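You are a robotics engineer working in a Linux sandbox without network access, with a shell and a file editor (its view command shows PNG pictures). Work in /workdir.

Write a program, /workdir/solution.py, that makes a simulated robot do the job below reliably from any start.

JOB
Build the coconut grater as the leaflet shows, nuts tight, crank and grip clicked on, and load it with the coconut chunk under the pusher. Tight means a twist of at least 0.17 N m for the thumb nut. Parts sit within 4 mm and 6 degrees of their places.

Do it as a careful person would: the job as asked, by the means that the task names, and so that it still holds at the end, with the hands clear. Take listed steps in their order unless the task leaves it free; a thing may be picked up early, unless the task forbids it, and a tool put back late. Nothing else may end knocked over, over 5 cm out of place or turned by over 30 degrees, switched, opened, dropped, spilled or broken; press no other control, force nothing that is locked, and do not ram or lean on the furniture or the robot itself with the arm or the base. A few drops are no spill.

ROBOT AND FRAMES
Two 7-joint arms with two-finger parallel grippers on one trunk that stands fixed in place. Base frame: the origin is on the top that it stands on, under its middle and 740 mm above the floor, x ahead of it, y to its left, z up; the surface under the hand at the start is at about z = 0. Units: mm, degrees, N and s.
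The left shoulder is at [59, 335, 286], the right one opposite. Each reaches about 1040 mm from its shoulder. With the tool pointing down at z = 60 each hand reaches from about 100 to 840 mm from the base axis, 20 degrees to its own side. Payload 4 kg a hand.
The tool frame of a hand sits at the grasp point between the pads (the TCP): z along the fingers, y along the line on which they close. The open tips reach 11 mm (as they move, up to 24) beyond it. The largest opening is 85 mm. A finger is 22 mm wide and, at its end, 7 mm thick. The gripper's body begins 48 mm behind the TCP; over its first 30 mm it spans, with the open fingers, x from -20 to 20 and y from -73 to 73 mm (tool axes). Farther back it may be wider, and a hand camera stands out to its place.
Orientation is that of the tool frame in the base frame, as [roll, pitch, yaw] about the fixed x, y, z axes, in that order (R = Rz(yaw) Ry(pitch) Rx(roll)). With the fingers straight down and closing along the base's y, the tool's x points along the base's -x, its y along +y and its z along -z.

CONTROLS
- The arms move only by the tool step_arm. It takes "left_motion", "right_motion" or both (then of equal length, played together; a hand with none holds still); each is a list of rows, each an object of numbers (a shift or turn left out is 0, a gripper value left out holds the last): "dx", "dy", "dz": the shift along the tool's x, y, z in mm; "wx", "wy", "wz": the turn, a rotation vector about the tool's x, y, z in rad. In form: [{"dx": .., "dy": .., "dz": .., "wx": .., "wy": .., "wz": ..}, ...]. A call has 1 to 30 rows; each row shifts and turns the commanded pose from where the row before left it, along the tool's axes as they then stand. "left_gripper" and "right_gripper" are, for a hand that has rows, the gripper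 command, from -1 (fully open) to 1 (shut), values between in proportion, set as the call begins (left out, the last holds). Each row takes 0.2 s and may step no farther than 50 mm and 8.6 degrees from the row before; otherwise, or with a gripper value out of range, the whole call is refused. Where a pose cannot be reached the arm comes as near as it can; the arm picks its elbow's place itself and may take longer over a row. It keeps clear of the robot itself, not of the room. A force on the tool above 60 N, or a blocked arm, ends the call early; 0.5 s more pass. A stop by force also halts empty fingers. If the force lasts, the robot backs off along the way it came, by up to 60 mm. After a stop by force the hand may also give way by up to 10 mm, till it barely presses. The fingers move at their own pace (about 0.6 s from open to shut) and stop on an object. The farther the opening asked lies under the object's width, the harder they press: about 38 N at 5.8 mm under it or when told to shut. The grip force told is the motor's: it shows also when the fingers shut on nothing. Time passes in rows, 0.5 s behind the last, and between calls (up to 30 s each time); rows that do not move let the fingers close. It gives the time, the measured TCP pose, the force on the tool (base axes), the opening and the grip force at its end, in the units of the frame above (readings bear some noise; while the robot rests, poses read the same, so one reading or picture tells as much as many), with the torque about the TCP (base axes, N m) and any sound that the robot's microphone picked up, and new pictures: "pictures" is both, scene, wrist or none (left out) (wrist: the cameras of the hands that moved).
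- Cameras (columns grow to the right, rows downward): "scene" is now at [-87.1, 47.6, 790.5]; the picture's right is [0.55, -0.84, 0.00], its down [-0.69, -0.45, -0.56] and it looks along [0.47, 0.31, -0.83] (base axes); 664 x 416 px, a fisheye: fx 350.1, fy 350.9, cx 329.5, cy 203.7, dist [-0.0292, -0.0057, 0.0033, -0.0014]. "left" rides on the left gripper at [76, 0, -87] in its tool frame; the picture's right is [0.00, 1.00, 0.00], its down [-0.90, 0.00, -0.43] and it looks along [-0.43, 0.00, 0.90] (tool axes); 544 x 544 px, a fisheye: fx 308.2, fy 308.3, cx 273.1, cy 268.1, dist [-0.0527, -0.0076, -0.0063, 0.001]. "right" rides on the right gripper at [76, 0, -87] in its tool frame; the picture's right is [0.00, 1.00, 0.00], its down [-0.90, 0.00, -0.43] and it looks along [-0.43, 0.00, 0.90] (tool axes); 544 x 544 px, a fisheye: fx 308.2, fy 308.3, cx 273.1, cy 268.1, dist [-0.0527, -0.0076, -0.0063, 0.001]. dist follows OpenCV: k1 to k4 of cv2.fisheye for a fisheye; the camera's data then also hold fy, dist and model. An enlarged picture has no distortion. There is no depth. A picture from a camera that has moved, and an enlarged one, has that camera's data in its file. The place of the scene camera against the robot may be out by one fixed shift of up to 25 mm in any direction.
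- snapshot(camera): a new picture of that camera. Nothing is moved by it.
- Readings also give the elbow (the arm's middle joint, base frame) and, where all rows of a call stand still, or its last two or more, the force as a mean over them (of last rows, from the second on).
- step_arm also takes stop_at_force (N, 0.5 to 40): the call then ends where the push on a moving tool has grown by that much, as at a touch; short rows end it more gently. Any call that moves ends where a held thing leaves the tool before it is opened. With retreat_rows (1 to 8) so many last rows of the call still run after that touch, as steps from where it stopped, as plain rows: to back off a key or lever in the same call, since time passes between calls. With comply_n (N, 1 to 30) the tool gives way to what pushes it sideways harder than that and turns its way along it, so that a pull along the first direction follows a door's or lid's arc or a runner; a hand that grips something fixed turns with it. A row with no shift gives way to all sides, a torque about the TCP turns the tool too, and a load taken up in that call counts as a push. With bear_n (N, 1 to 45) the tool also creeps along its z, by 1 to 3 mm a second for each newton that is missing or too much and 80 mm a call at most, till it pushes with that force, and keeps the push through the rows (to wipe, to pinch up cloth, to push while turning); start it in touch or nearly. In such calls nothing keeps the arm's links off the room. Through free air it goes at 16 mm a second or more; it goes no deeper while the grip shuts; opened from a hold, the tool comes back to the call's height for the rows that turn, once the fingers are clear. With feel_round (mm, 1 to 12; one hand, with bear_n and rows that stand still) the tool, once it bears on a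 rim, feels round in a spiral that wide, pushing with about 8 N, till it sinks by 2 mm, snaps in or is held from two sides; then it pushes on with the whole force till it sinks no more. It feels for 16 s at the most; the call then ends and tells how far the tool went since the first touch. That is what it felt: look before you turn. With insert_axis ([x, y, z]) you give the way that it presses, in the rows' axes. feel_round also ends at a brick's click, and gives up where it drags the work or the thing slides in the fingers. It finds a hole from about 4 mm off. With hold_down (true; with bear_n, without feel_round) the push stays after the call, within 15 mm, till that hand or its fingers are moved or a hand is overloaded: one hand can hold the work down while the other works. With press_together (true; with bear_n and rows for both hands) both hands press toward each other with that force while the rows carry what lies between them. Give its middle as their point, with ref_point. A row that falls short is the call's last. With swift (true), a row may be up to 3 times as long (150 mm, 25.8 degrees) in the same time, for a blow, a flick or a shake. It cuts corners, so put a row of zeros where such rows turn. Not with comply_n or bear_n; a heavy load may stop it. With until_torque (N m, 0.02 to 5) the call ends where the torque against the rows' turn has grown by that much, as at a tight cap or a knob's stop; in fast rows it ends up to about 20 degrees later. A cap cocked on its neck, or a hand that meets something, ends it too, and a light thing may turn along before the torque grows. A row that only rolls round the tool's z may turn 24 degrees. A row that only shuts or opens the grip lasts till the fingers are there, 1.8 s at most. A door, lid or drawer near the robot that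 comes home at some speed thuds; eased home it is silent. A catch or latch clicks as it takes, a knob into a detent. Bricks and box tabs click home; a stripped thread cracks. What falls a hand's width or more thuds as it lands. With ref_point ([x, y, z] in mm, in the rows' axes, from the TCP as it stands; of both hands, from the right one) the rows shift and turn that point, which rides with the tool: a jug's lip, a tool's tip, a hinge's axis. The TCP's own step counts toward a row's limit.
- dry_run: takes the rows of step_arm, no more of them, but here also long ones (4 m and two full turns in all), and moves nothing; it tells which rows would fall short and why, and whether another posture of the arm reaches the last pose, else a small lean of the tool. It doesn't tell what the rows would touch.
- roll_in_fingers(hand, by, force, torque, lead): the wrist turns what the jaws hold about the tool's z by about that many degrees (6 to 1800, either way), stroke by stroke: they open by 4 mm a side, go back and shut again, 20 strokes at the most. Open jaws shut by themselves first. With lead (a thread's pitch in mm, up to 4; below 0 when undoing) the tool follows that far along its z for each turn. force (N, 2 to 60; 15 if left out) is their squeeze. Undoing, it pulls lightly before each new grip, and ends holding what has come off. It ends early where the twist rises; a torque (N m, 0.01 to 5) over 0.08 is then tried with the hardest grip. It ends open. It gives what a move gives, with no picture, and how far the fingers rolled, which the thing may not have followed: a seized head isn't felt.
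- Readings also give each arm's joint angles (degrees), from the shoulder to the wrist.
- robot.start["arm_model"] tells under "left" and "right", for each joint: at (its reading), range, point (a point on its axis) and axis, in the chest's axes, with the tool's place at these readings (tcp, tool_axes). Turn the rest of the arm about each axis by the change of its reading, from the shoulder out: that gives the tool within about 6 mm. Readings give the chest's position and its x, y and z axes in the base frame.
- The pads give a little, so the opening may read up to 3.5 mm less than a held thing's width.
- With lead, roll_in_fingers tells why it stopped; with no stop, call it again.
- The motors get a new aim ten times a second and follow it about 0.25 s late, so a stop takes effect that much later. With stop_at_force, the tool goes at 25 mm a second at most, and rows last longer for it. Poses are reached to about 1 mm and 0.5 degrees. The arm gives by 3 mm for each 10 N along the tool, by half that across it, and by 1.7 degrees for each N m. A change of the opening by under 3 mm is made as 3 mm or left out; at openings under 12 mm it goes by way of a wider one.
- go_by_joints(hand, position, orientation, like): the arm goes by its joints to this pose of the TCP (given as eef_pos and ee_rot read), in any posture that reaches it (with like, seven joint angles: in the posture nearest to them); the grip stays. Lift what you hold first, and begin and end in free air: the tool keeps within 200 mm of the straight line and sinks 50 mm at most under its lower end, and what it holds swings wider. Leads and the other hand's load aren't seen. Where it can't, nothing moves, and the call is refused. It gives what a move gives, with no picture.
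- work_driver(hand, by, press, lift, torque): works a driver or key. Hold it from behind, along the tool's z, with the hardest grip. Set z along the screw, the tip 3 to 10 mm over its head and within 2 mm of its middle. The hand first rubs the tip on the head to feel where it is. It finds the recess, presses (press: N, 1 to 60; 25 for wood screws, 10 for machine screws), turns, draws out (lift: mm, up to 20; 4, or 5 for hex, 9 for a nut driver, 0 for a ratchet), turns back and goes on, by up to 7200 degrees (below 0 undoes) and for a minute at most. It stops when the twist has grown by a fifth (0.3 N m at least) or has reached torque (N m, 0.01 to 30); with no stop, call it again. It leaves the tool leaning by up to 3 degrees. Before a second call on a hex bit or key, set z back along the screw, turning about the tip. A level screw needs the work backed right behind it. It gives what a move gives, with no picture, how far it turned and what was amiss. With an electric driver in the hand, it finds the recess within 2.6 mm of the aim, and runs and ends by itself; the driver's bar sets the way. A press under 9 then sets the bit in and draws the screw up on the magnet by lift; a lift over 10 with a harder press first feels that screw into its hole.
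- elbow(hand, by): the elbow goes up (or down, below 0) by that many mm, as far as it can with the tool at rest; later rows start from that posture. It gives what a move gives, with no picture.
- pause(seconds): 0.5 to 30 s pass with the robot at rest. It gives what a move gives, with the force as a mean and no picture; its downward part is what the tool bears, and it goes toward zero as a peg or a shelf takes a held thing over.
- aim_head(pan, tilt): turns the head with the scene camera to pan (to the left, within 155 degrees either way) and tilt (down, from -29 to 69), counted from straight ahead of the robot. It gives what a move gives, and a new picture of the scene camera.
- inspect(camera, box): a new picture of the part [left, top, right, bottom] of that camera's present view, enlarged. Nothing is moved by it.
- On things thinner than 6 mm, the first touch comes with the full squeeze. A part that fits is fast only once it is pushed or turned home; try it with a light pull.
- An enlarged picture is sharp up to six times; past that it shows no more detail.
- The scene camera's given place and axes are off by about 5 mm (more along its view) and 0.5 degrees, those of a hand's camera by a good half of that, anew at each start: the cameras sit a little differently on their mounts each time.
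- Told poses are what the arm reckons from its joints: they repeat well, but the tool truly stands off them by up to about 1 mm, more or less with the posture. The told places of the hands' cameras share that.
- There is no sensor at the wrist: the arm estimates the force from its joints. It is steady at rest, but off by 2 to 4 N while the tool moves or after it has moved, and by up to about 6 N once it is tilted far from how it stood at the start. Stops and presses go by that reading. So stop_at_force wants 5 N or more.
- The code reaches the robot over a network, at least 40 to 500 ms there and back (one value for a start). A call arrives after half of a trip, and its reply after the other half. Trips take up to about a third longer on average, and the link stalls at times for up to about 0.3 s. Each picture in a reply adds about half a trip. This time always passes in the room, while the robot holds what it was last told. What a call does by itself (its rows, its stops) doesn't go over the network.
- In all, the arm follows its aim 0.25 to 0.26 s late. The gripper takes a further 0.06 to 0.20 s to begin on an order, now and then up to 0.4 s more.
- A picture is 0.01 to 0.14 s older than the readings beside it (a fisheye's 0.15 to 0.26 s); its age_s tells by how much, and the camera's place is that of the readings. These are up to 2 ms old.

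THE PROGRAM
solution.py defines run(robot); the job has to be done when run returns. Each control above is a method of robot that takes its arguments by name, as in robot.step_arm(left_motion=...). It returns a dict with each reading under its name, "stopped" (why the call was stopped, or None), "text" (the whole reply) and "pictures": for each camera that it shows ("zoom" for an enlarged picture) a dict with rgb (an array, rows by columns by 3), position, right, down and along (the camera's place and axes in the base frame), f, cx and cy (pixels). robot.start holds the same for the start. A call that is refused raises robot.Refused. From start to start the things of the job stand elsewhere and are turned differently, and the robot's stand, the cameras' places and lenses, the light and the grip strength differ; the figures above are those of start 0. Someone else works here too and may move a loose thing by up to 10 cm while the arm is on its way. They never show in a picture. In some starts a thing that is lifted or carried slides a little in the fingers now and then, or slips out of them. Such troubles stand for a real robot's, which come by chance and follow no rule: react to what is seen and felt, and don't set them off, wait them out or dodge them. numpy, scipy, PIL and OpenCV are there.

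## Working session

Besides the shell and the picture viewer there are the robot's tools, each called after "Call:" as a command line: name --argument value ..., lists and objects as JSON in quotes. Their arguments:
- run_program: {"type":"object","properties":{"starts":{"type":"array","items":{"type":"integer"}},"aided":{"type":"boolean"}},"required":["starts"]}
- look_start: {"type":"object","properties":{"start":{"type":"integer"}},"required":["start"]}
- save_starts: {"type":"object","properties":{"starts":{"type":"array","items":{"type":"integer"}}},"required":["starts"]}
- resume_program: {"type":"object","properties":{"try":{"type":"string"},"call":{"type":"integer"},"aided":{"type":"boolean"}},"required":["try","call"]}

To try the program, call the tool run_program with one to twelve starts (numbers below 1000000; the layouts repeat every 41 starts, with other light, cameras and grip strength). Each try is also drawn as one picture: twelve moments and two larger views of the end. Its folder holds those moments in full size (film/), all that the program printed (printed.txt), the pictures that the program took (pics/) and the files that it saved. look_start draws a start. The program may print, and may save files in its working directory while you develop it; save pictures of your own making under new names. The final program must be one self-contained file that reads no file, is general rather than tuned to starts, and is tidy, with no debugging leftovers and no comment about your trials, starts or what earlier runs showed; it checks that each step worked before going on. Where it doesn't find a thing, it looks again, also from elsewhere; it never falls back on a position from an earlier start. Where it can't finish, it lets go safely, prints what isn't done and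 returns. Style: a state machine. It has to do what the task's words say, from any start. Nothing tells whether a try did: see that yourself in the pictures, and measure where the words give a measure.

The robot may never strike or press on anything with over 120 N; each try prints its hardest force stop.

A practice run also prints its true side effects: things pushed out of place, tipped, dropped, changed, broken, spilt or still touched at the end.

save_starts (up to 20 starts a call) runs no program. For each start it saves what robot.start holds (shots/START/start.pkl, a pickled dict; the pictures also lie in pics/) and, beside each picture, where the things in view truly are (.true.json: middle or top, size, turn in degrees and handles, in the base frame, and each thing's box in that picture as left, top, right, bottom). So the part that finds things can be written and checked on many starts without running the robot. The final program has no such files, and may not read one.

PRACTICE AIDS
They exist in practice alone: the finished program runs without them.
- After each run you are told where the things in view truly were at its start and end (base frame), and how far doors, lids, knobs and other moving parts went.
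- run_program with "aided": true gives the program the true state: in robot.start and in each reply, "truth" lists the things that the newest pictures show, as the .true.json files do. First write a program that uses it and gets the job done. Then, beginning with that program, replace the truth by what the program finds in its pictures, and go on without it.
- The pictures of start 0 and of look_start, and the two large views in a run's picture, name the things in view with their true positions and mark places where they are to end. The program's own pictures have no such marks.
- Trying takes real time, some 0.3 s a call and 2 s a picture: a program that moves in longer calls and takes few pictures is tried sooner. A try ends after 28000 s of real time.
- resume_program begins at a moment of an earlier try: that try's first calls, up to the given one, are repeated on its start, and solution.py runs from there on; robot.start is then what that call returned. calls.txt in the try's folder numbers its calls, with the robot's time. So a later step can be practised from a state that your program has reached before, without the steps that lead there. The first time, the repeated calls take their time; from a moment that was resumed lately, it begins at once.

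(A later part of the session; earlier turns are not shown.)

```bash
cd /workdir && cat src/d_view.py src/e_room.py
```

```text
# ----------------------------------------------------------------------------
# Pictures, and the fitting of shapes to the edges in them.
# ----------------------------------------------------------------------------

class View:
    """A picture with its camera; mount is the correction of the camera's told pose."""

    def __init__(self, picture, mount=None):
        axes = np.column_stack([picture['right'], picture['down'], picture['along']])
        self.told = pose(picture['position'], Rotation.from_matrix(axes).as_matrix())
        self.pose = self.told if mount is None else self.told @ mount
        self.focal = np.array([picture['f'], picture.get('fy', picture['f'])], float)
        self.centre = np.array([picture['cx'], picture['cy']], float)
        self.dist = picture.get('dist') if picture.get('model') == 'fisheye' else None
        self.rgb = np.ascontiguousarray(picture['rgb'][..., :3])
        self.size = np.array(self.rgb.shape[1::-1])
        self.screens = np.zeros((0, 3, 3))
        self.cache = {}

    @property
    def eye(self):
        return self.pose[:3, 3]

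    def project(self, points):
        p = (np.asarray(points, float) - self.eye) @ self.pose[:3, :3]
        if self.dist is None:
            return p[..., :2] / np.maximum(p[..., 2:], 1e-3) * self.focal + self.centre
        r = np.maximum(np.linalg.norm(p[..., :2], axis=-1, keepdims=True), 1e-9)
        t = np.arctan2(r, p[..., 2:])
        bent = t * (1 + sum(k * t ** (2 * i + 2) for i, k in enumerate(self.dist)))
        return p[..., :2] / r * bent * self.focal + self.centre

    def on_plane(self, pixels, height):
        """Where pixels of an enlarged picture meet a level plane."""
        flat = (np.asarray(pixels, float) - self.centre) / self.focal
        rays = np.concatenate([flat, np.ones_like(flat[..., :1])], -1) @ self.pose[:3, :3].T
        return self.eye + rays * (height - self.eye[2]) / np.minimum(rays[..., 2:], -1e-3)

    def shows(self, pixels, margin=2):
        return ((pixels >= margin) & (pixels <= self.size - 1 - margin)).all(-1)

    def scale(self, point):
        """Pixels to the mm at that point."""
        return self.focal[0] / max((point - self.eye) @ self.pose[:3, 2], 20.0)

    def smooth(self, sigma):
        """The blurred picture, as brightness and two colour differences."""
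        if sigma not in self.cache:
            tone = np.log(cv2.GaussianBlur(self.rgb.astype(np.float32), (0, 0), sigma) + 25)
            mix = np.array([[0.3, 0.45, 0.25], [1.2, -1.2, 0], [0.4, 0.4, -0.8]], np.float32)
            self.cache[sigma] = tone @ (100 * mix.T)
        return self.cache[sigma]

    def sample(self, pixels, sigma):
        grid = pixels.reshape(len(pixels), -1, 2).astype(np.float32)
        values = cv2.remap(self.smooth(sigma), grid, None, cv2.INTER_LINEAR, borderMode=cv2.BORDER_REPLICATE)
        return values.reshape(*pixels.shape[:-1], 3)


@dataclass
class Match:
    """Edge points of a shape and the picture edges found beside them."""
    points: np.ndarray
    normals: np.ndarray
    targets: np.ndarray
    weights: np.ndarray
    silhouette: np.ndarray
    scale: float

    def errors(self, view, T):
        """Distances in mm from the projected points to their edges."""
        return ((view.project(apply(T, self.points)) - self.targets) * self.normals).sum(1) / self.scale


def match_edges(view, shape, T, reach, count=420):
    """Looks for picture edges within reach (mm) of the shape's edges at pose T."""
    points, directions, silhouette = shape.outline(apply(inverse(T), view.eye), count)
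    world = apply(T, points)
    pixels = view.project(world)
    tangents = view.project(apply(T, points + 0.5 * directions)) - pixels
    scale = view.scale(apply(T, shape.middle))
    keep = view.shows(pixels, 4) & (np.linalg.norm(tangents, axis=1) > 0.1 * scale)
    keep[keep] = unhidden(world[keep], view.eye, view.screens)
    points, pixels, tangents, silhouette = points[keep], pixels[keep], unit(tangents[keep]), silhouette[keep]
    normals = tangents[:, ::-1] * (1, -1)
    if not len(points):
        return Match(points, normals, pixels, np.zeros(0), silhouette, scale)
    span = max(reach * scale, 2.0)
    stride = 0.5 if span < 8 else 1.0
    sigma = 0.9 if span < 12 else 1.6
    offsets = np.arange(-math.ceil(span / stride) - 2, math.ceil(span / stride) + 3) * stride
    grid = (pixels[:, None, None] + offsets[:, None, None] * normals[:, None, None]
            + np.array([-2.0, 0.0, 2.0])[:, None] * sigma * tangents[:, None, None])
    profile = view.sample(grid, sigma).mean(2)
    slope = np.linalg.norm(profile[:, 2:] - profile[:, :-2], axis=2) * sigma / stride
    before, here, after = slope[:, :-2], slope[:, 1:-1], slope[:, 2:]
    offsets = offsets[2:-2]
    contrast = np.clip((here - 1.5) / 4.0, 0, 1) * (here >= before) * (here > after)
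    merit = contrast * here ** 0.3 * np.exp(-1.5 * (offsets / span) ** 2)
    rows, best = np.arange(len(points)), merit.argmax(1)
    a, b, c = before[rows, best], here[rows, best], after[rows, best]
    found = offsets[best] + stride * np.clip(0.5 * (a - c) / np.minimum(a - 2 * b + c, -1e-6), -0.5, 0.5)
    return Match(points, normals, pixels + found[:, None] * normals, contrast[rows, best], silhouette, scale)


def edge_maps(view, blur):
    """For each of eight directions, how near each pixel is to an edge that faces that way."""
    if ('maps', blur) not in view.cache:
        tone = view.smooth(0.9 if blur < 2.5 else 1.3)
        gx, gy = (cv2.Sobel(tone, cv2.CV_32F, *order, scale=0.25) for order in ((1, 0), (0, 1)))
        xx, yy, xy = (gx * gx).sum(2), (gy * gy).sum(2), (gx * gy).sum(2)
        facing = 0.5 * np.arctan2(2 * xy, xx - yy)
        slope = np.sqrt(xx + yy) * (0.9 if blur < 2.5 else 1.3)
        u, v = np.meshgrid(*(np.arange(n, dtype=np.float32) for n in view.size))
        ridge = np.ones(slope.shape, bool)
        for s in (1, -1):
            ridge &= slope >= cv2.remap(slope, u + s * np.cos(facing), v + s * np.sin(facing), cv2.INTER_LINEAR)
        strength = np.clip((slope - 2.0) / 5.0, 0, 1) * ridge
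        maps = []
        for k in range(8):
            wide = cv2.dilate(strength * np.clip((np.cos(2 * (facing - k * np.pi / 8)) - 0.5) / 0.35, 0, 1).astype(np.float32),
                              cv2.getStructuringElement(cv2.MORPH_ELLIPSE, (2 * round(blur) + 1,) * 2))
            maps.append(cv2.GaussianBlur(wide, (0, 0), 0.6 * blur))
        view.cache['maps', blur] = np.array(maps)
    return view.cache['maps', blur]


def scan(view, shape, poses, tolerance, count=160):
    """Scores poses of a shape that lie close together by the picture edges under its edges."""
    middle = poses[len(poses) // 2]
    points, directions, _ = shape.outline(apply(inverse(middle), view.eye), count)
    world = apply(middle, points)
    keep = view.shows(view.project(world)) & unhidden(world, view.eye, view.screens)
    if keep.sum() < 12:
        return np.zeros(len(poses))
    maps = edge_maps(view, max(1, round(tolerance * view.scale(apply(middle, shape.middle)))))
    rotations, origins = poses[:, :3, :3].transpose(0, 2, 1), poses[:, None, :3, 3]
    pixels = view.project(points[keep] @ rotations + origins)
    tangents = view.project((points + directions)[keep] @ rotations + origins) - pixels
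    bins = np.round(np.arctan2(tangents[..., 0], -tangents[..., 1]) * 8 / np.pi).astype(int) % 8
    u, v = np.clip(np.round(pixels), 0, view.size - 1).astype(int).transpose(2, 0, 1)
    return maps[bins, v, u].mean(1)


def fit(sights, spread, reaches, start=None):
    """Finds the values that lay shapes on their edges, and the share of edge points that agree.

    A sight is (view, shape, place); place(values) gives the shape's pose. The values are
    expected within spread of zero.
    """
    spread = np.asarray(spread, float)
    values = np.zeros(len(spread)) if start is None else np.array(start, float)
    free = np.flatnonzero(spread)
    prior = 1 / spread[free] ** 2

    def errors(at):
        return np.concatenate([m.errors(view, place(at)) for m, (view, _, place) in zip(matches, sights)])

    for reach in reaches:
        matches = [match_edges(view, shape, place(values), reach) for view, shape, place in sights]
        trust = np.concatenate([m.weights * np.where(m.silhouette, 1.0, 0.6) for m in matches])
        if len(trust) < 12:
            return values, 0.0
        blur = np.concatenate([np.full(len(m.weights), max(0.35 * reach, 0.6 / m.scale)) for m in matches])
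        miss = errors(values)
        nudges = 0.01 * spread[free, None] * np.eye(len(spread))[free]
        slopes = np.stack([(errors(values + d) - miss) / d.sum() for d in nudges], 1)
        for _ in range(3):
            weights = 0.15 * trust / (blur * (1 + (miss / blur) ** 2)) ** 2
            change = -np.linalg.solve(slopes.T @ (slopes * weights[:, None]) + np.diag(prior),
                                      slopes.T @ (weights * miss) + prior * values[free])
            values[free] += change
            miss = miss + slopes @ change
    near = np.concatenate([np.full(len(m.weights), max(0.5, 1.0 / m.scale)) for m in matches])
    return values, float(np.concatenate([m.weights for m in matches]) @ (np.abs(miss) < near) / max(len(miss), 40))


def locate(views, shape, guess, spread, frame=None, seeds=3):
    """Refines a pose; spread is how far it may be off along and about the axes of frame (mm, degrees)."""
    frame = shift(*apply(guess, shape.middle)) if frame is None else frame
    spread = np.concatenate([spread[:3], np.radians(spread[3:])])
    local = inverse(frame) @ guess

    def place(values):
        return frame @ from_twist(values) @ local

    lever = np.linalg.norm(apply(local, shape.corners), axis=1).max()
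    extents = 2 * spread * (1, 1, 1, lever, lever, lever)
    pitch = 0.9
    while np.prod(2 * (extents // pitch) + 1) > 4000:
        pitch *= 1.15
    axes = [np.arange(-(e // pitch), e // pitch + 1) * pitch for e in extents]
    grid = np.stack(np.meshgrid(*axes, indexing='ij'), -1).reshape(-1, 6)
    twists = grid / (1, 1, 1, lever, lever, lever)
    moves = np.tile(np.eye(4), (len(grid), 1, 1))
    moves[:, :3, 3], moves[:, :3, :3] = twists[:, :3], Rotation.from_rotvec(twists[:, 3:]).as_matrix()
    merit = sum(scan(view, shape, frame @ moves @ local, 0.6 * pitch) for view in views) / len(views)
    merit -= 0.01 * ((twists / np.maximum(spread, 1e-9)) ** 2).sum(1)
    results = []
    for _ in range(seeds):
        k = merit.argmax()
        if results and merit[k] < 0.75 * top:
            break
        top = merit[k] if not results else top
        reaches = [r for r in (3.0, 2.0) if r < 1.5 * pitch] + [1.4, 1.0, 0.7]
        values, score = fit([(view, shape, place) for view in views], spread, reaches, twists[k])
        results.append((score - 0.005 * ((values / np.maximum(spread, 1e-9)) ** 2).sum(), score, place(values)))
        merit[np.linalg.norm(grid - grid[k], axis=1) < 2.1 * pitch] = -1
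    _, score, found = max(results, key=lambda r: r[0])
    return found, score


# ----------------------------------------------------------------------------
# The arms' kinematics, and the room that they must keep clear of.
# ----------------------------------------------------------------------------

class Chain:
    """One arm's joints. Angles are in radians here; everything works on whole batches."""

    SWIVELS = np.radians([0, 20, -20, 45, -45, 75, -75, 110, -110])
    LINKS = [(1, 3, t, 58) for t in (0.45, 0.7)] + [(1, 3, 1.0, 66)] + \
            [(3, 5, t, 57) for t in (0.25, 0.5, 0.75)] + [(3, 5, 1.0, 62)] + [(5, 6, t, 52) for t in (0.35, 0.7)]

    def __init__(self, start, side):
        model, chest = start['arm_model'][side], np.array(start['chest position'])
        self.limits = np.radians(model['range'])
        self.points, self.axes = np.array(model['point']) + chest, unit(model['axis'])
        self.tool = pose(np.array(model['tcp']) + chest, Rotation.from_matrix(np.array(model['tool_axes']).T).as_matrix())
        tools, points, axes = self.forward(-np.radians([model['at']]))
        self.tool, self.points, self.axes = tools[0], points[0], axes[0]
        self.signs = np.sign(self.axes[np.arange(7), [2, 1, 2, 1, 2, 1, 2]])
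        self.radii = np.array([link[3] for link in self.LINKS], float)

    def forward(self, joints):
        """Tool poses, and a point and the direction of each joint's axis."""
        count = len(joints)
        rotation, offset = np.tile(np.eye(3), (count, 1, 1)), np.zeros((count, 3))
        points, axes = np.zeros((count, 7, 3)), np.zeros((count, 7, 3))
        for k in range(7):
            points[:, k], axes[:, k] = rotation @ self.points[k] + offset, rotation @ self.axes[k]
            cross = np.cross(np.eye(3), self.axes[k])
            angle = joints[:, k, None, None]
            rotation = rotation @ (np.eye(3) + np.sin(angle) * cross + (1 - np.cos(angle)) * (cross @ cross))
            offset = points[:, k] - rotation @ self.points[k]
        tools = np.tile(np.eye(4), (count, 1, 1))
        tools[:, :3, :3], tools[:, :3, 3] = rotation @ self.tool[:3, :3], rotation @ self.tool[:3, 3] + offset
        return tools, points, axes

    def seeds(self, targets):
        """Rough postures for each target: every swivel of the elbow, with the wrist bent either way."""
        heights = self.points[:, 2]
        upper, fore, hand = heights[3] - heights[1], heights[5] - heights[3], self.tool[2, 3] - heights[5]
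        index, swivel = (a.ravel() for a in np.meshgrid(np.arange(len(targets)), self.SWIVELS))
        wrist = targets[index, :3, 3] - hand * targets[index, :3, 2] - self.points[1]
        bend = np.arccos(np.clip(((wrist ** 2).sum(1) - upper ** 2 - fore ** 2) / (2 * upper * fore), -1, 1))
        vx, vy, vz = fore * np.sin(bend) * np.cos(swivel), fore * np.sin(bend) * np.sin(swivel), upper + fore * np.cos(bend)
        lean = np.arccos(np.clip(wrist[:, 2] / np.hypot(vx, vz), -1, 1)) - np.arctan2(vx, vz)
        pan = np.arctan2(wrist[:, 1], wrist[:, 0]) - np.arctan2(vy, vx * np.cos(lean) + vz * np.sin(lean))
        forearm = (Rotation.from_euler('ZYZ', np.stack([pan, lean, swivel], 1))
                   * Rotation.from_rotvec(bend[:, None] * Y)).as_matrix()
        rest = forearm.transpose(0, 2, 1) @ targets[index, :3, :3] @ self.tool[:3, :3].T
        a, b, c = np.arctan2(rest[:, 1, 2], rest[:, 0, 2]), np.arccos(np.clip(rest[:, 2, 2], -1, 1)), np.arctan2(rest[:, 2, 1], -rest[:, 2, 0])
        joints = np.concatenate([np.stack([pan, lean, swivel, bend, a, b, c], 1),
                                 np.stack([pan, lean, swivel, bend, a + np.pi, -b, c + np.pi], 1)])
        joints = (joints * self.signs + np.pi) % (2 * np.pi) - np.pi
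        usable = self.margin(joints) > 0
        return np.tile(index, 2)[usable], joints[usable]

    def track(self, joints, targets, rounds=4):
        """Moves postures to their targets with the least joint motion; tells which arrive."""
        for _ in range(rounds + 1):
            tools, points, axes = self.forward(joints)
            twist = Rotation.from_matrix(targets[:, :3, :3] @ tools[:, :3, :3].transpose(0, 2, 1)).as_rotvec()
            miss = np.concatenate([(targets[:, :3, 3] - tools[:, :3, 3]) / 300, twist], 1)
            if np.abs(miss).max() < 0.002:
                break
            columns = np.concatenate([np.cross(axes, tools[:, None, :3, 3] - points) / 300, axes], 2)
            step = columns @ np.linalg.solve(columns.transpose(0, 2, 1) @ columns + 2e-3 * np.eye(6), miss[..., None])
            joints = joints + np.clip(step[..., 0], -0.4, 0.4)
        return joints, np.abs(miss).max(1) < 0.01, self.link_spheres(points)

    def link_spheres(self, points):
        return np.stack([points[:, a] + t * (points[:, b] - points[:, a]) for a, b, t, _ in self.LINKS], 1)

    def margin(self, joints):
        """Degrees left before the nearest joint limit."""
        return np.degrees(np.minimum(joints - self.limits[:, 0], self.limits[:, 1] - joints).min(-1))

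    def strain(self, joints):
        """A price for postures near limits or with the wrist straight, and for a swivelled arm."""
        room = np.degrees(np.minimum(joints - self.limits[:, 0], self.limits[:, 1] - joints))
        angles = np.degrees(np.abs(joints))
        return ((np.maximum((30, 20, 30, 15, 30, 18, 30) - room, 0) / 8) ** 2).sum(-1) \
            + (np.maximum(25 - angles[..., 5], 0) / 10) ** 2 \
            + (np.maximum(-np.degrees(joints[..., 1]) * self.signs[1] - 20, 0) / 8) ** 2 \
            + (angles[..., 2] / 70) ** 2 + (angles[..., 4] / 100) ** 2 + (angles[..., 0] / 120) ** 2


class Solids:
    """Boxes, rods and balls, for the distance of spheres from them."""

    def __init__(self, entries=(), balls=()):
        self.entries, self.balls = list(entries), list(balls)

    def add(self, T, solids):
        self.entries += [(T @ shift(*middle), half, radius) for middle, half, radius in solids]
        return self

    def __add__(self, other):
        return Solids(self.entries + other.entries, self.balls + other.balls)

    def hulls(self):
        """The corners of a convex body round each solid."""
        signs = np.array([(a, b, c) for a in (-1, 1) for b in (-1, 1) for c in (-1, 1)])
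        prism = np.array([level(angle) + c * Z for angle in range(0, 360, 30) for c in (-1, 1)])
        return [apply(T, half * (prism if radius else signs)) for T, half, radius in self.entries] \
            + [ball[:3] + ball[3] * prism for ball in self.balls]

    def clearance(self, centres, radii, far=60.0):
        """For each batch of spheres (batches, spheres, 3), the least distance to any solid."""
        least = np.full(len(centres), float(far))
        if not len(centres):
            return least
        centres = centres.astype(np.float32)
        low, high = centres.min(1) - radii.max() - far, centres.max(1) + radii.max() + far
        for T, half, radius in self.entries:
            extent = np.abs(T[:3, :3]) @ half
            near = np.flatnonzero(((high > T[:3, 3] - extent) & (low < T[:3, 3] + extent)).all(1))
            if not len(near):
                continue
            local = np.abs((centres[near] - T[:3, 3].astype(np.float32)) @ T[:3, :3].astype(np.float32))
            if radius:
                across = np.hypot(local[..., 0], local[..., 1]) - radius
            else:
                a, b = local[..., 0] - half[0], local[..., 1] - half[1]
                across = np.hypot(np.maximum(a, 0), np.maximum(b, 0)) + np.minimum(np.maximum(a, b), 0)
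            along = local[..., 2] - half[2]
            distance = np.hypot(np.maximum(across, 0), np.maximum(along, 0)) + np.minimum(np.maximum(across, along), 0)
            least[near] = np.minimum(least[near], (distance - radii).min(1))
        for ball in self.balls:
            near = np.flatnonzero(((high > ball[:3] - ball[3]) & (low < ball[:3] + ball[3])).all(1))
            distance = np.linalg.norm(centres[near] - ball[:3].astype(np.float32), axis=2) - ball[3]
            least[near] = np.minimum(least[near], (distance - radii).min(1))
        return least


def cover(solids, T):
    """Spheres that roughly cover a part's solids, in the frame in which the part has pose T."""
    balls = []
    for middle, half, round_radius in solids:
        radius = max(half.min(), 6.0)
        spans = [np.linspace(-r, r, math.ceil(r / radius) + 1) if r > 0.5 else [0] for r in half - radius]
        points = np.stack(np.meshgrid(*spans), -1).reshape(-1, 3).astype(float)
        if round_radius > radius:
            points[:, :2] /= np.maximum(np.linalg.norm(points[:, :2], axis=1, keepdims=True) / (round_radius - radius), 1)
        balls += [(*p, 1.15 * radius) for p in apply(T, points + middle)]
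    return np.array(balls)


def crowding(clearance, wanted):
    """A price that rises as the clearance falls short of the one wanted, without bound at a touch."""
    return np.where(clearance > 0, 3 * np.maximum(1 - clearance / wanted, 0) ** 2, np.inf)
```

```bash
cd /workdir && cat src/c_parts.py src/a_geom.py; cat dev/hook.py; cat dev/states.py dev/ed.py dev/build.py
```

```text
# ----------------------------------------------------------------------------
# The gripper and the parts of the kit, each in a frame of its own.
# ----------------------------------------------------------------------------

OPEN = 85.0


def tip_reach(width):
    """How far beyond the TCP the finger tips are at this opening."""
    return 24.2 - 57.15 * (1 - math.sqrt(1 - ((width / 2 - 6.35) / 57.15) ** 2))


def pads(width, layers=(0.4, 7.1)):
    """The pads, in slabs between these distances from the opening."""
    tip = tip_reach(width)
    side = [(11, tip - 37.6)] + [(6 + 5 * math.cos(a), tip - 5 + 5 * math.sin(a)) for a in np.linspace(0, np.pi / 2, 6)]
    side += [(-x, z) for x, z in side[::-1]]
    faces = [sign * (width / 2 + np.array(pair)) for sign in (1, -1) for pair in zip(layers, layers[1:])]
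    return [loft([[(0, inner, tip - 15)] * len(side), [(x, inner, z) for x, z in side],
                  [(x, outer, z) for x, z in side], [(0, outer, tip - 15)] * len(side)]) for inner, outer in faces]


def linkage(width):
    """Triangles round all of the gripper but its pads: what it hides from its own camera."""
    tip, face = tip_reach(width), width / 2
    pieces = [block((-11.5, -42, -100), (11.5, 42, -48))]
    for sign in (1, -1):
        sections = [(8, face + 7, face + 14, tip - 6), (9, face + 7, face + 14, tip - 37),
                    (15, face - 1, face + 31, tip - 39), (20, 5, 72, -78)]
        rings = [[(x, sign * a, z), (-x, sign * a, z), (-x, sign * b, z), (x, sign * b, z)] for x, a, b, z in sections]
        pieces.append(loft([[np.mean(rings[0], 0)] * 4, *rings, [np.mean(rings[-1], 0)] * 4]))
    return np.concatenate([p.vertices[p.faces] for p in pieces])


def hand_spheres(width):
    """Spheres (x, y, z, radius) in the tool frame that cover the hand, with a little room to spare."""
    tip, face = tip_reach(width), width / 2
    balls = []
    for s in (1, -1):
        balls += [(x, s * (face + 3.5), tip - back, 3.6) for x in (-7.2, 0, 7.2) for back in (3.8, 12, 22, 33)]
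        balls += [(0, s * (face + 7), tip - back, 7.5) for back in (13, 22, 32)]
        knuckle, elbow = np.array([face + 21, tip - 46]), np.array([58 + face * 0.1, -72 - face * 0.35])
        for x in (-6, 6):
            balls.append((x, s * (face + 7), tip - 44, 9))
            balls += [(x, s * y, z, 10.5) for y, z in np.linspace(knuckle, elbow, 4)]
        balls += [(0, s * 22, -68, 22), (0, s * 24, -90, 25), (64, s * 24, -158, 28)]
    balls += [(0, 0, -68, 22), (0, 0, -120, 42), (0, 0, -155, 46), (-38, 0, -105, 26),
              (88, 0, -104, 25), (55, 0, -116, 16), (64, 0, -158, 28)]
    return np.array(balls)


@dataclass
class Grasp:
    """The tool's pose in a part's frame. A grasp that is not for fitting only serves to set the part down."""
    tool: np.ndarray
    width: float
    opening: float
    cost: float
    fitting: bool = True


def grasps(point, fingers, closing, width, depth, tilts=(0,), spare=14.0, cost=0.0, best_tilt=0.0, side_cost=0.0, fitting=True):
    """Grasps that put a point of the part between the pads, depth mm from their tips.

    The tool is tilted about the closing line, and its camera is on either side, on one of them at an extra cost.
    """
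    found = []
    for tilt in tilts:
        z = turn(closing, tilt)[:3, :3] @ fingers
        tip = np.add(point, z * (depth - 6 * abs(math.sin(math.radians(tilt)))))
        for side in (1, -1):
            tool = tool_pose(tip - z * tip_reach(width), z, side * np.cross(closing, z))
            price = cost + (abs(tilt - best_tilt) / 25) ** 1.5 + (side_cost if side > 0 else 0)
            found.append(Grasp(tool, width, min(width + spare, OPEN), price, fitting))
    return found


def all_round(point, closing, width, depth=7.0, step=22.5, cost=0.0):
    """Grasps for setting a part down, from every side round a closing line."""
    first = unit(np.cross(closing, X if abs(closing[0]) < 0.5 else Y))
    return [grasp for angle in np.arange(0, 360, step) for grasp in
            grasps(point, turn(closing, angle)[:3, :3] @ first, closing, width, depth, cost=cost + 1, fitting=False)]


def shaft_grasps():
    """The drum's shaft, held aslant with a corner of the pads next to the collar."""
    found = []
    for tilt, cost in ((45, 0), (35, 0.6), (55, 0.3), (65, 1.0), (25, 2.0), (75, 2.5), (90, 3.0)):
        z = turn(Y, tilt)[:3, :3] @ -Z
        x = np.cross(Y, z)
        corner = np.array([0, 0, 75.3]) - 6 * x * np.sign(-x[2])
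        for side in (1, -1):
            found.append(Grasp(tool_pose(corner + z * (5 - tip_reach(12)), z, side * x), 12, 32, cost))
    return found


def about_z(count):
    return [turn(Z, 360 * k / count) for k in range(count)]


def half_circle(radius, z, side):
    t = np.linspace(0, np.pi, 17)
    return np.stack([radius * np.cos(t), z + side * radius * np.sin(t)], 1)


def housing(z, side):
    """The half pipe of the cradle or the hood, with its notched end wall."""
    notch = ([(7, z + side * 6.5 * k / 4) for k in range(4)] + [(7 - 14 * k / 8, z + side * 6.5) for k in range(9)]
             + [(-7, z + side * 6.5 * k / 4) for k in (3, 2, 1, 0)])
    rings = [[(-28, *inner), (22, *inner), (22, *edge), (28, *edge), (28, *outer), (-28, *outer)]
             for inner, edge, outer in zip(half_circle(25.7, z, side), notch, half_circle(32, z, side))]
    return loft([[(25, 29, z)] * 6, *rings, [(25, -29, z)] * 6])


def tube(inner, outer, bottom, top, sides):
    return lathe([(inner, bottom), (outer, bottom), (outer, top), (inner, top), (inner, bottom)], sides)


def box(low, high):
    return np.add(high, low) / 2, np.subtract(high, low) / 2, 0.0


def rod(radius, bottom, top, x=0.0, y=0.0):
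    return np.array([x, y, (bottom + top) / 2]), np.array([radius, radius, (top - bottom) / 2]), radius


def resting(shape, down):
    """The pose, centred on the origin, in which a shape lies on the table with about that side down."""
    planes = ConvexHull(shape.corners).equations
    plane = planes[(planes[:, :3] @ unit(down)).argmax()]
    T = shift(0, 0, -plane[3]) @ swing(plane[:3], -Z)
    return moved(T, -apply(T, shape.middle) * (1, 1, 0))


@dataclass(eq=False)
class Kind:
    """A kind of part: its looks, its solids, how it may be held and how it lies on the table.

    paints: (colour, from which z on). downs: the sides that it can lie on, the usual ones first.
    par: the share of its edges that a good picture shows. twin: a turn that looks the same
    from above, and the directions from which it does not. tip: a ball round a slender end that leads the way.
    """
    label: str
    paints: list
    par: float
    shape: Shape
    solids: list
    symmetries: list
    grasps: list
    downs: list
    usual: int = 1
    turned: bool = False
    twin: tuple = None
    tip: tuple = None
    delicate: bool = False

    def __post_init__(self):
        self.rests = [resting(self.shape, down) for down in self.downs]


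def make_kinds():
    both = (1, -1)
    leans = (0, 15, -15, 30, -30, 45, -45)
    ends = [(s, 0, 0.9) for s in both]
    return {
        'base': Kind(
            'base', [('green', 0)], 0.7,
            Shape([replace(block((-95, -60, 0), (95, 60, 16), 3.8), lines=[]), tube(14.6, 21.5, 16, 46, 4).placed(shift(40)),
                   tube(29.1, 31.8, 16, 20, 32).placed(shift(-33)),
                   *(mark((40, s * 21.5, 32), s * Y, 3.5) for s in both)]),
            [box((-95, -60, 0), (95, 60, 16)), box((18.5, -21.5, 16), (61.5, 21.5, 46)), rod(32, 16, 20, -33)],
            about_z(1), grasps((40, 0, 46), -Z, X, 43, 26, (0, 15, -15)), [-Z]),
        'bowl': Kind(
            'catch bowl', [('white', 0)], 0.6,
            Shape([lathe([(0, 0), (26.4, 0), (26.4, 5), (33, 10), (39, 20), (43.1, 42.7), (40, 42.7),
                          (36, 20.5), (30.5, 11.5), (22.4, 4.8), (0, 4.8)], 40)]),
            [rod(27, 0, 8), rod(39, 8, 22), rod(43.3, 22, 42.5)], about_z(12),
            grasps((39.6, 0, 34.5), turn(Y, 10)[:3, :3] @ -Z, turn(Y, 10)[:3, :3] @ X, 4, 8, leans[:5], spare=18)
            + grasps((0, 0, 0), Z, X, 53, 4.5, spare=16, fitting=False) + grasps((0, 0, 0), Z, X, 53, 9.2, (45,), 16, fitting=False),
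            [-Z, Z], turned=True),
        'post': Kind(
            'post', [('steel', 0)], 0.85,
            Shape([lathe([(0, 0), (12.5, 0), (13.95, 2), (13.95, 85), (9, 85), (9, 99), (7, 101), (0, 101)], 4),
                   *(mark((0, s * 13.95, 16), s * Y, 4) for s in both)]),
            [box((-14, -14, 0), (14, 14, 85)), box((-9, -9, 85), (9, 9, 101))], about_z(2),
            [g for closing in (X, Y) for g in grasps((0, 0, 74), -Z, closing, 28, 10, leans + (60, -60))
             + all_round((0, 0, 50), closing, 28, step=45)],
            [-Z, X, Y], twin=(turn(Z, 90), [(a, b, 1.3) for a in both for b in both])),
        'pin': Kind(
            'lock pin', [('steel', -51), ('brass', 0)], 0.75,
            Shape([block((-8.85, -8.85, 0), (8.85, 8.85, 20)), lathe([(0, 0), (2.75, 0), (2.75, -47.6), (1.3, -51.3), (0, -51.3)], 20)]),
            [box((-9, -9, 0), (9, 9, 20)), rod(3, -51, 0)], about_z(4),
            grasps((0, 0, 13.5), -Y, X, 18, 7, (0, 15, 30, 45), best_tilt=20, side_cost=8)
            + all_round((0, 0, 10), X, 18, 5.5),
            [-Y, Z], tip=((0, 0, -47), 10)),
        'cradle': Kind(
            'drum cradle', [('green', 0)], 0.75,
            Shape([housing(49.5, -1), block((-16.6, -16.6, 0), (16.6, 16.6, 21)),
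                   *(block((-12.1, min(29 * s, 66.1 * s), 42.3), (12.1, max(29 * s, 66.1 * s), 49.3), 0.8) for s in both),
                   *(lathe([(0, 49.3), (3, 49.3), (3, 68.8), (2, 69.8), (0, 69.8)], 16).placed(shift(0, s * 56)) for s in both)]),
            [box((-28, -32, 18), (28, 32, 49.5)), box((-17, -17, 0), (17, 17, 18)), box((-12, -66, 42), (12, 66, 49.5)),
             *(rod(3, 49, 70, 0, s * 56) for s in both)], about_z(1),
            grasps((0, 0, 49.5), -Z, X, 56, 34.5, spare=16) + grasps((0, 0, 49.5), -Z, X, 56, 36, (15, -15, 28, -28), spare=16)
            + all_round((0, 0, 26), X, 56, 9, 45) + all_round((0, 0, 9), Y, 33, 6, 45)
            + [g for s in both for g in all_round((0, 42 * s, 46), X, 24, 5, 45, 1)]
            + [g for s in both for angle in (45, 90, 135)
               for g in grasps((0, 56 * s, 60), -Z, level(angle), 6, 7, (0, 30, -30, 45, -45), cost=4, fitting=False)],
            [-Z, *(np.multiply(down, (s, s, 1)) for down in (X, (0, 0.65, -0.76), (0.6, 0, 0.8), (0.84, 0, -0.55)) for s in both)],
            twin=(turn(Z, 180), [(s, 0, 1.5) for s in both])),
        'drum': Kind(
            'grater drum', [('steel', 0)], 0.85,
            Shape([lathe([(0, 0), (25.1, 0), (25.1, 53.1), (6, 53.1), (6, 65.3), (10.6, 65.3), (10.6, 68.8), (6, 68.8),
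                          (6, 90.2), (4.3, 92.5), (0, 92.5)])]),
            [rod(25, 0, 53), rod(10.6, 65, 69), rod(6, 53, 92.5)], about_z(24),
            shaft_grasps() + all_round((0, 0, 36), X, 50, step=45), [-Z, X], turned=True),
        'hood': Kind(
            'feed hood', [('green', 0)], 0.72,
            Shape([housing(0, 1), tube(17.2, 20.7, 24, 77.8, 4),
                   *(block((-12.1, min(29 * s, 66.1 * s), 0.2), (12.1, max(29 * s, 66.1 * s), 7.8), 0.8) for s in both),
                   *(mark((0, s * 56, 7.8), Z, 3.7) for s in both)]),
            [box((-28, -32, 0), (28, 32, 18)), box((-28, -26, 18), (28, 26, 32)), box((-21, -21, 32), (21, 21, 78)),
             box((-12, -66, 0), (12, 66, 8))], about_z(1),
            [g for closing in (X, Y) for g in grasps((0, 0, 62), -Z, closing, 41.5, 12, leans)
             + all_round((0, 0, 52), closing, 41.5, step=45)] + all_round((0, 0, 22), X, 56, 9, 45),
            [-Z, X, -X, Z, (0, 0.84, 0.54), (0, -0.84, 0.54)], twin=(turn(Z, 180), ends)),
        'nut': Kind(
            'thumb nut', [('brass', 0)], 0.88,
            Shape([lathe([(3.3, 0), (8, 0), (8, 12.8), (12.4, 12.8), (12.4, 23.7), (4.3, 23.7), (3.3, 22.7), (3.3, 0)])]),
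            [rod(8, 0, 12.6), rod(12.4, 12.6, 24)], about_z(12),
            grasps((0, 0, 18), -Z, X, 24, 8)[:1] + all_round((0, 0, 18), X, 24, 5)[::2] + all_round((0, 0, 12), Z, 24, 3, 360, 2)
            + grasps((0, 0, 2.8), Z, X, 16, 9.2, (45,), 18, fitting=False),
            [-Z, Z, X, (0.95, 0, -0.32)], turned=True),
        'crank': Kind(
            'crank', [('steel', 0)], 0.68,
            Shape([lathe([(0, 12), (6.2, 12), (6.2, 1.3), (7.8, 0), (11.95, 0), (11.95, 17.3), (11.5, 17.7), (0, 17.7)]),
                   seam(12, 14.4), block((9, -7.5, 0), (78, 7.5, 9), 1.1),
                   lathe([(0, 9), (3.5, 9), (3.5, 29.4), (2.5, 31.4), (0, 31.4)], 20).placed(shift(69))]),
            [rod(12, 0, 17.7), box((9, -7.5, 0), (78, 7.5, 9)), rod(3.5, 9, 31.5, 69)], about_z(1),
            [g for up in both for g in grasps((0, 0, 21), -up * Y, up * X, 24, 10, (0, 15, 30), best_tilt=15, side_cost=1.5)]
            + all_round((30, 0, 4.5), Z, 9, 5) + all_round((30, 0, 4.5), Y, 15, 3, 45),
            [(0.06, -1, 0), (0.06, 1, 0), -Z, (-0.2, 0, 1)], usual=2),
        'grip': Kind(
            'crank grip', [('wood', 0)], 0.8,
            Shape([lathe([(0, 20), (4.3, 20), (4.3, 1.5), (5.9, 0), (10.1, 0), (10.6, 0.5), (10.6, 25.7), (12.1, 36.2),
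                          (9.5, 43.8), (8.3, 45.1), (0, 45.1)]), seam(10.65, 25.7)]),
            [rod(11, 0, 28), rod(12, 28, 45)], about_z(24),
            grasps((0, 0, 14.5), -Y, X, 21, 8.5, (15, 30, 45), best_tilt=30, side_cost=1.5) + all_round((0, 0, 16), X, 21, 6)
            + all_round((0, 0, 22.5), Z, 45, 4, 360, 2),
            [(0, -1, -0.04), -Z, Z], turned=True),
        'chunk': Kind(
            'coconut chunk', [('white', 0), ('brown', 20.7)], 0.88,
            Shape([block((-11.9, -11.9, 0), (11.9, 11.9, 20.8), 2), block((-11.9, -11.9, 20.8), (11.9, 11.9, 23.6), 1.2)]),
            [box((-12, -12, 0), (12, 12, 24))], about_z(4),
            grasps((0, 0, 23.6), -Z, X, 24, 6.5, leans)[::2] + all_round((0, 0, 12), X, 24, 5)[::2]
            + all_round((0, 0, 12), Z, 24, 5, 360, 1),
            [-Z, X, Z], delicate=True),
        'pusher': Kind(
            'pusher', [('wood', 0)], 0.82,
            Shape([block((-16, -16, 0), (16, 16, 39.8)),
                   lathe([(0, 39.8), (8, 39.8), (8, 51), (14, 54), (14, 64), (8, 69), (0, 69)])]),
            [box((-16, -16, 0), (16, 16, 40)), rod(14, 40, 69)], about_z(4),
            grasps((0, 0, 40), -Z, X, 32, 7.5, leans)[::2] + all_round((0, 0, 24), X, 32)[::2]
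            + all_round((0, 0, 34.5), Z, 69, 5, 360, 2),
            [-Z, X, Z]),
    }


import copy
import math
from dataclasses import dataclass, field, replace
from enum import Enum, auto
from functools import partial

import cv2
import numpy as np
from scipy.ndimage import binary_fill_holes, binary_opening, median_filter
from scipy.sparse.csgraph import dijkstra
from scipy.spatial import ConvexHull
from scipy.spatial.transform import Rotation

# ----------------------------------------------------------------------------
# Poses are 4 x 4 matrices; lengths are in mm, angles in degrees.
# ----------------------------------------------------------------------------

X, Y, Z = np.eye(3)


def unit(v):
    v = np.asarray(v, float)
    return v / np.maximum(np.linalg.norm(v, axis=-1, keepdims=True), 1e-12)


def pose(position=(0, 0, 0), rotation=None):
    T = np.eye(4)
    T[:3, 3] = position
    if rotation is not None:
        T[:3, :3] = rotation
    return T


def shift(x=0.0, y=0.0, z=0.0):
    return pose((x, y, z))


def turn(axis, degrees):
    return pose(rotation=Rotation.from_rotvec(unit(axis) * math.radians(degrees)).as_matrix())


def inverse(T):
    return pose(-T[:3, :3].T @ T[:3, 3], T[:3, :3].T)


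def apply(T, points):
    return np.asarray(points, float) @ T[:3, :3].T + T[:3, 3]


def moved(T, offset):
    return pose(T[:3, 3] + offset, T[:3, :3])


def from_twist(twist):
    return pose(twist[:3], Rotation.from_rotvec(twist[3:]).as_matrix())


def to_twist(T):
    return np.concatenate([T[:3, 3], Rotation.from_matrix(T[:3, :3]).as_rotvec()])


def gap(A, B):
    """Distance and angle between two poses."""
    twist = to_twist(inverse(A) @ B)
    return np.linalg.norm(twist[:3]), math.degrees(np.linalg.norm(twist[3:]))


def angle_between(a, b):
    return math.degrees(math.acos(np.clip(unit(a) @ unit(b), -1, 1)))


def heading(v):
    return math.degrees(math.atan2(v[1], v[0]))


def wrap(degrees):
    return (degrees + 180) % 360 - 180


def swing(a, b):
    """The least turn that takes direction a to direction b."""
    return turn(np.cross(a, b) + 1e-9 * X, angle_between(a, b))


def tool_pose(position, fingers, camera_side):
    """A tool pose from the way its fingers point and the side that its camera is on."""
    z = unit(fingers)
    x = unit(np.asarray(camera_side, float) - z * (z @ camera_side))
    return pose(position, np.column_stack([x, np.cross(z, x), z]))


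def level(degrees):
    return np.array([math.cos(math.radians(degrees)), math.sin(math.radians(degrees)), 0.0])



# ================= dev hook =================
import pickle, base64, traceback, time as _time, zlib, io
from PIL import Image
np.set_printoptions(precision=1,suppress=True,linewidth=200)
DEV=dict(calls=0,pics=0,link=None,verbose=False,truth={},quiet=False)
LOG=open('log.txt','w',buffering=1)
def P(*a): print('[%d %.0fs]'%(DEV['calls'],DEV['link'].readings['time']),*a,file=LOG)
_print=print
def print(*a,**k):
    if k: return _print(*a,**k)
    _print('[%d]'%DEV['calls'],*a); P('!!',*a)
    import sys; e=sys.exc_info()[1]
    if e is not None and not isinstance(e,Mishap): _print(traceback.format_exc()[-700:]); DEV['bugs']=DEV.get('bugs',0)+1
def show(T):
    return '%s rpy%s'%(T[:3,3].round(1),Rotation.from_matrix(T[:3,:3]).as_euler('xyz',degrees=True).round(1))
def delta(A,B):
    return 'd%s r%s'%((B[:3,3]-A[:3,3]).round(1),np.degrees(Rotation.from_matrix(B[:3,:3]@A[:3,:3].T).as_rotvec()).round(1))
_call=Link.call
def call(self,control,**a):
    t0=self.readings['time']; q0={h:np.array(self.readings[h+'_joint angles']) for h in('left','right')}
    try: r=_call(self,control,**a)
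    except Exception as e:
        P('REFUSED',control,str(e)[:60],a.get('hand',''),q0.get(a.get('hand'),''),np.round(a.get('like',0)),np.round(a.get('position',0))); raise
    DEV['calls']+=1
    extra=[l[:90] for l in r['text'].split('\n') if not l.startswith(('time','left_','right_','chest','head','left joints','right joints','truth'))]
    if control=='go_by_joints':
        h=a['hand']; q=np.array(r[h+'_joint angles'])
        if DEV['verbose'] or r['stopped'] or abs(q-a['like']).max()>4 or 'heard' in r['text']: P('  go',h,'dq %.0f'%abs(q-q0[h]).max(),'off %.1f'%abs(q-a['like']).max(),q.round(),r[h+'_eef_pos'],extra)
    elif control=='step_arm':
        for h in('left','right'):
          if h+'_motion' in a:
            if DEV['state']=='INSERT':
                arm=DEV['job'].arm; e=(arm.tool-arm.aim)[:3,3]; w=DEV['job'].part.inward; P('  lag',(e-w*(e@w)).round(1),'%.1f'%(e@w),'%.1f deg'%gap(arm.tool,arm.aim)[1])
            if extra or r['stopped'] or DEV['verbose'] or 'stop_at_force' in a or DEV['state'] in('CLICK','TURN_CRANK') or (DEV['state']=='GRASP' and r[h+'_grip_force']>3):
                P('  step',h,len(a[h+'_motion']),{k[-7:]:round(v,2) if isinstance(v,float) else v for k,v in a.items() if 'motion' not in k},r[h+'_eef_pos'],'F',r[h+'_wrist_force'],'w',r[h+'_grip_width'],r[h+'_grip_force'],extra or '')
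    elif control not in('inspect','snapshot','aim_head'):
        h=a.get('hand','left')
        P('  ',control,'pos',r[h+'_eef_pos'],r[h+'_ee_rot'],'w',r[h+'_grip_width'],extra)
    return r
Link.call=call
def overlay(view,items):
    im=view.rgb.copy()
    for shape,T,col in items:
        p,_,s=shape.outline(apply(inverse(T),view.eye),700); w=apply(T,p); w=w[unhidden(w,view.eye,view.screens)]
        for u in view.project(w):
            if 0<=u[0]<im.shape[1]-1 and 0<=u[1]<im.shape[0]-1: im[int(round(u[1])),int(round(u[0]))]=col
    return im
_locate=locate
def near_truth(name,mid):
    ts=[t for t in DEV['link'].readings.get('truth',[]) if t['name'].endswith(name) and 'top' not in t['name'] and 'mill' not in t['name']]
    if not ts: return ''
    t=min(ts,key=lambda t:np.linalg.norm(t['centre']-mid)); return 'err%s y%s t%s'%((mid-t['centre']).round(1),t.get('yaw'),t.get('tilt'))
def locate(views,shape,guess,spread,frame=None,**k):
    T,s=_locate(views,shape,guess,spread,frame,**k); DEV.setdefault('scores',[]).append((T,s))
    job=DEV.get('job'); name=next((p.kind.label for p in job.scene.parts if p.kind.shape.pieces is shape.pieces),'group').split()[-1]
    if not DEV['quiet']:
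        DEV['pics']+=1
        P('  locate',name+('PEG' if shape.focus else ''),'%.2f'%s,delta(guess,T),near_truth(name,apply(T,(shape.low+shape.high)/2)),'#%d'%DEV['pics'])
        Image.fromarray(overlay(views[0],[(shape,T,(0,0,255))])).save('L%03d_%s.jpg'%(DEV['pics'],name),quality=85)
    return T,s
_recognise=recognise
def recognise(view,blob,wanted):
    DEV['quiet']=True; s=_recognise(view,blob,wanted); DEV['quiet']=False; DEV['pics']+=1
    name=s.kind.label.split()[-1] if s else 'none'
    P('  blob',blob.mean(0)[:2].round(),len(blob),name,'%.2f'%s.merit if s else '',near_truth(name,s.middle) if s else '','#%d'%DEV['pics'])
    Image.fromarray(overlay(view,[(s.kind.shape,s.pose,(0,0,255))] if s else [])).save('R%03d_%s.jpg'%(DEV['pics'],name),quality=80)
    return s
_swing=Job.sight_swing
def sight_swing(self,view,crank):
    DEV['quiet']=True; DEV['scores']=[]; r=_swing(self,view,crank); DEV['quiet']=False; DEV['pics']+=1
    P('  swing',r,'%.1f'%crank.swung,' '.join('%.0f:%.0f'%(heading((inverse(crank.ideal)@T)[:3,0]),100*s) for T,s in DEV['scores']),near_truth('crank',crank.middle),'#%d'%DEV['pics'])
    Image.fromarray(overlay(view,[(crank.kind.shape,crank.pose,(0,0,255))])).save('L%03d_swing.jpg'%DEV['pics'],quality=85)
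    return r
Job.sight_swing=sight_swing
_preference=preference
def preference(*a):
    v=_preference(*a); P('  preference %.0f'%v); return v
_merit_of=merit_of
def merit_of(*a):
    v=_merit_of(*a)
    if not DEV['quiet']: P('  merit %.2f'%v)
    return v
def fixed(job):
    d={('cls',k):v for k,v in globals().items() if isinstance(v,type)}
    d['link',]=job.link
    for a in job.arms: d['chain',a.side]=a.chain; d['lens',a.side]=a.lens
    for p in job.scene.parts:
        d['kind',p.kind.label]=p.kind
        for i,g in enumerate(p.kind.grasps): d['grasp',p.kind.label,i]=g
    for i,g in enumerate(CHUTE_GRASPS): d['chute',i]=g
    for i,g in enumerate(CRANK_PIN_GRASPS): d['crankpin',i]=g
    return d
def save_state(job,state):
    ids={id(v):k for k,v in fixed(job).items()}
    class Pk(pickle.Pickler):
        def persistent_id(s,o): return repr(ids[id(o)]) if id(o) in ids else None
    b=io.BytesIO(); Pk(b,2).dump(dict(state=state.name,calls=DEV['calls'],job=vars(job),heard=job.link.heard,readings={k:v for k,v in job.link.readings.items() if k not in('pictures','text')}))
    open('state_%04d_%s.pkl'%(DEV['calls'],state.name),'wb').write(zlib.compress(b.getvalue()))
def load_state(job,data):
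    objs={repr(k):v for k,v in fixed(job).items()}
    class Up(pickle.Unpickler):
        def persistent_load(s,k): return objs[k]
    d=Up(io.BytesIO(zlib.decompress(data))).load(); vars(job).update(d['job']); DEV['calls']=d['calls']; DEV['readings']=d.get('readings'); job.link.heard=d['heard']
    for p,q in zip(job.scene.parts,leaflet()):
        for k in('seat','travel','play','turns','peg','slack'): setattr(p,k,getattr(q,k))
    for a in job.arms: vars(a).setdefault('shunned',[]); vars(a).setdefault('balked',None)
    job.scene.furniture.entries=job.scene.furniture.entries[:3]+STAND.entries+job.scene.furniture.entries[-6:] if len(job.scene.furniture.entries)>3+len(STAND.entries)+6 else job.scene.furniture.entries
    return State[d['state']]
def wrap_states(cls):
    for st in State:
        n=st.name.lower()
        if hasattr(cls,n):
            def make(f,st):
                def g(self):
                    DEV['state']=st.name
                    if st.name in('CHOOSE','GRASP','CARRY','ALIGN','INSERT','SCREW','CLICK','VERIFY','RECOVER','STEADY','SEARCH','FINISH','TURN_CRANK','RELEASE','GO_TO_CRANK'): save_state(self,st)
                    pl=self.plan
                    P(st.name,self.part.kind.label if self.part and st.name not in('CHOOSE','STUDY','SEARCH') else '',
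                      '%s %.1f %s'%(pl.arm.side,pl.price,pl.arm.tool[:3,2].round(2).tolist()) if st.name in('GRASP','ALIGN','SET_DOWN') else '')
                    if DEV.get('stop') and DEV['stop'](self,st): return State.DONE
                    if DEV.get('bugs',0)>1 or self.mishaps>DEV.get('mishaps',9) or _time.process_time()>DEV.get('cpu',900) or self.link.readings['time']>DEV.get('simtime',2600):
                        print('DEV LIMIT'); return State.DONE
                    if st.name=='SEARCH':
                        DEV['searches']=DEV.get('searches',0)+1
                        if DEV['searches']>7: print('DEV LIMIT searches'); return State.DONE
                    return f(self)
                return g
            setattr(cls,n,make(getattr(cls,n),st))
class Resumed:
    def __init__(s,robot,first):
        s.__dict__['r']=robot; s.__dict__['start']={**first,**robot.start,'pictures':first['pictures']}
    def __getattr__(s,n): return getattr(s.r,n)
def run(robot):
    cls=globals().get('DevJob',Job); wrap_states(cls)
    blob=globals().get('BLOB') and pickle.loads(zlib.decompress(base64.b64decode(BLOB)))
    if blob: robot=Resumed(robot,blob['first'])
    else:
        first=dict(robot.start); first['pictures']={k:{**v,'rgb':np.zeros_like(v['rgb'])} for k,v in first['pictures'].items()}; first.pop('truth',None)
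        pickle.dump(first,open('first.pkl','wb'))
    job=cls(robot); DEV['job']=job; DEV['link']=job.link
    if blob: pickle.dump(blob['first'],open('first.pkl','wb'))
    t=_time.process_time()
    try:
        if blob:
            st=load_state(job,blob['state'])
            if hasattr(job,'resumed'): st=job.resumed(st) or st
            job.run(st)
        else: job.run()
    except Exception: print(traceback.format_exc()[-900:])
    P('end; cpu %.0f s'%(_time.process_time()-t)); save_state(job,State.DONE)
    if 'truth' in job.link.readings: audit(job)
def audit(job):
    ts=job.link.call('snapshot',camera='scene').get('truth',[]); sc=job.scene
    b=[t for t in ts if t['name'].endswith('base')]
    if not b: return P('audit: no base')
    B=shift(*b[0]['centre'][:2],0)@turn(Z,b[0]['yaw']); sc.base.pose=B; out=[]
    for p in sc.parts[1:]:
        name=p.kind.label.split()[-1]; c=[t for t in ts if t['name'].endswith(name) and 'top' not in t['name'] and 'mill' not in t['name']]
        if not c or not p.fitted: out.append(name+' ?'); continue
        want=apply(p.ideal,p.kind.shape.middle); t=min(c,key=lambda t:np.linalg.norm(t['centre']-want))
        out.append('%s%s y%.0f t%s'%(name,((t['centre']-want)@B[:3,:3]).round().astype(int).tolist(),wrap(t['yaw']-b[0]['yaw']),t['tilt']))
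    P('audit',' '.join(out).replace(', ',','))
exec(open('/workdir/dev/load.py').read()); exec(open('/workdir/dev/fake.py').read())
import zlib,io,re
_h=open('/workdir/dev/hook.py').read()
DEV={}
exec(_h[_h.index('def fixed(job)'):_h.index('def wrap_states')])
_jobs={}
def job_at(fn):
    d=os.path.dirname(fn)
    if d not in _jobs: _jobs[d]=Job(FakeRobot(pickle.load(open(d+'/first.pkl','rb'))))
    job=_jobs[d]; load_state(job,open(fn,'rb').read()); job.link.readings.update(DEV['readings']); return job
_maps={}
def zmap(d):
    if d not in _maps:
        cs=[int(l.split()[0]) for l in open(d+'/calls.txt') if 'inspect' in l and 'refused' not in l.lower()]
        ps=sorted(glob.glob(d+'/pics/*_zoom.json'),key=lambda f:int(os.path.basename(f).split('_')[0]))
        _maps[d]=dict(zip(cs[len(cs)-len(ps):],ps))
    return _maps[d]
def zoom(d,call,arm):
    f=zmap(d)[call]; j=json.load(open(f)); j['rgb']=np.array(Image.open(f[:-4]+'png').convert('RGB'))
    v=View(j,arm.mount); v.screens=apply(v.told@inverse(arm.camera),arm.screens()); return v
def zooms(d,lo,hi): return [c for c in range(lo,hi+1) if c in zmap(d)]
def call_of(fn): return int(os.path.basename(fn).split('_')[1])
def sub(fn,old,new,count=1):
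    s=open('/workdir/src/'+fn).read()
    assert s.count(old)>=1,(fn,old)
    assert count!=1 or s.count(old)==1,(fn,old,s.count(old))
    open('/workdir/src/'+fn,'w').write(s.replace(old,new))
def method(fn,name,new):
    """replace a def (method or function) by new text"""
    import re
    s=open('/workdir/src/'+fn).read()
    ms=list(re.finditer(r'^( *)def %s\('%name,s,re.M)); assert len(ms)==1,(name,len(ms))
    m=ms[0]; ind=len(m.group(1)); lines=s[m.start():].split('\n'); n=1
    while n<len(lines) and (not lines[n].strip() or len(lines[n])-len(lines[n].lstrip())>ind): n+=1
    while not lines[n-1].strip(): n-=1
    open('/workdir/src/'+fn,'w').write(s[:m.start()]+new.strip('\n')+'\n'+'\n'.join(lines[n:]))
"""build.py [dev|exp.py] [run:start:call[:STATE]]  -> solution.py ; no args = final program"""
import sys,glob,pickle,base64,zlib
src=''.join(open(f).read() for f in sorted(glob.glob('/workdir/src/*.py')))
args=sys.argv[1:]
if args:
    src+=open('/workdir/dev/hook.py').read()
    for a in args:
        if a.endswith('.py'): src+='\n'+open('/workdir/dev/'+a).read()
        elif ':' in a:
            r,s,c,*st=a.split(':'); d=glob.glob(f'/workdir/runs/{int(r):03d}_start{s}')[0]
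            f=sorted(glob.glob(f'{d}/state_{int(c):04d}_{st[0] if st else "*"}.pkl'))[0]; print(f)
            blob=dict(first=pickle.load(open(d+'/first.pkl','rb')),state=open(f,'rb').read())
            src+='\nBLOB=%r\n'%base64.b64encode(zlib.compress(pickle.dumps(blob))).decode()
compile(src,'solution.py','exec')
open('/workdir/solution.py','w').write(src); print(len(src.split('\n')),'lines')
```

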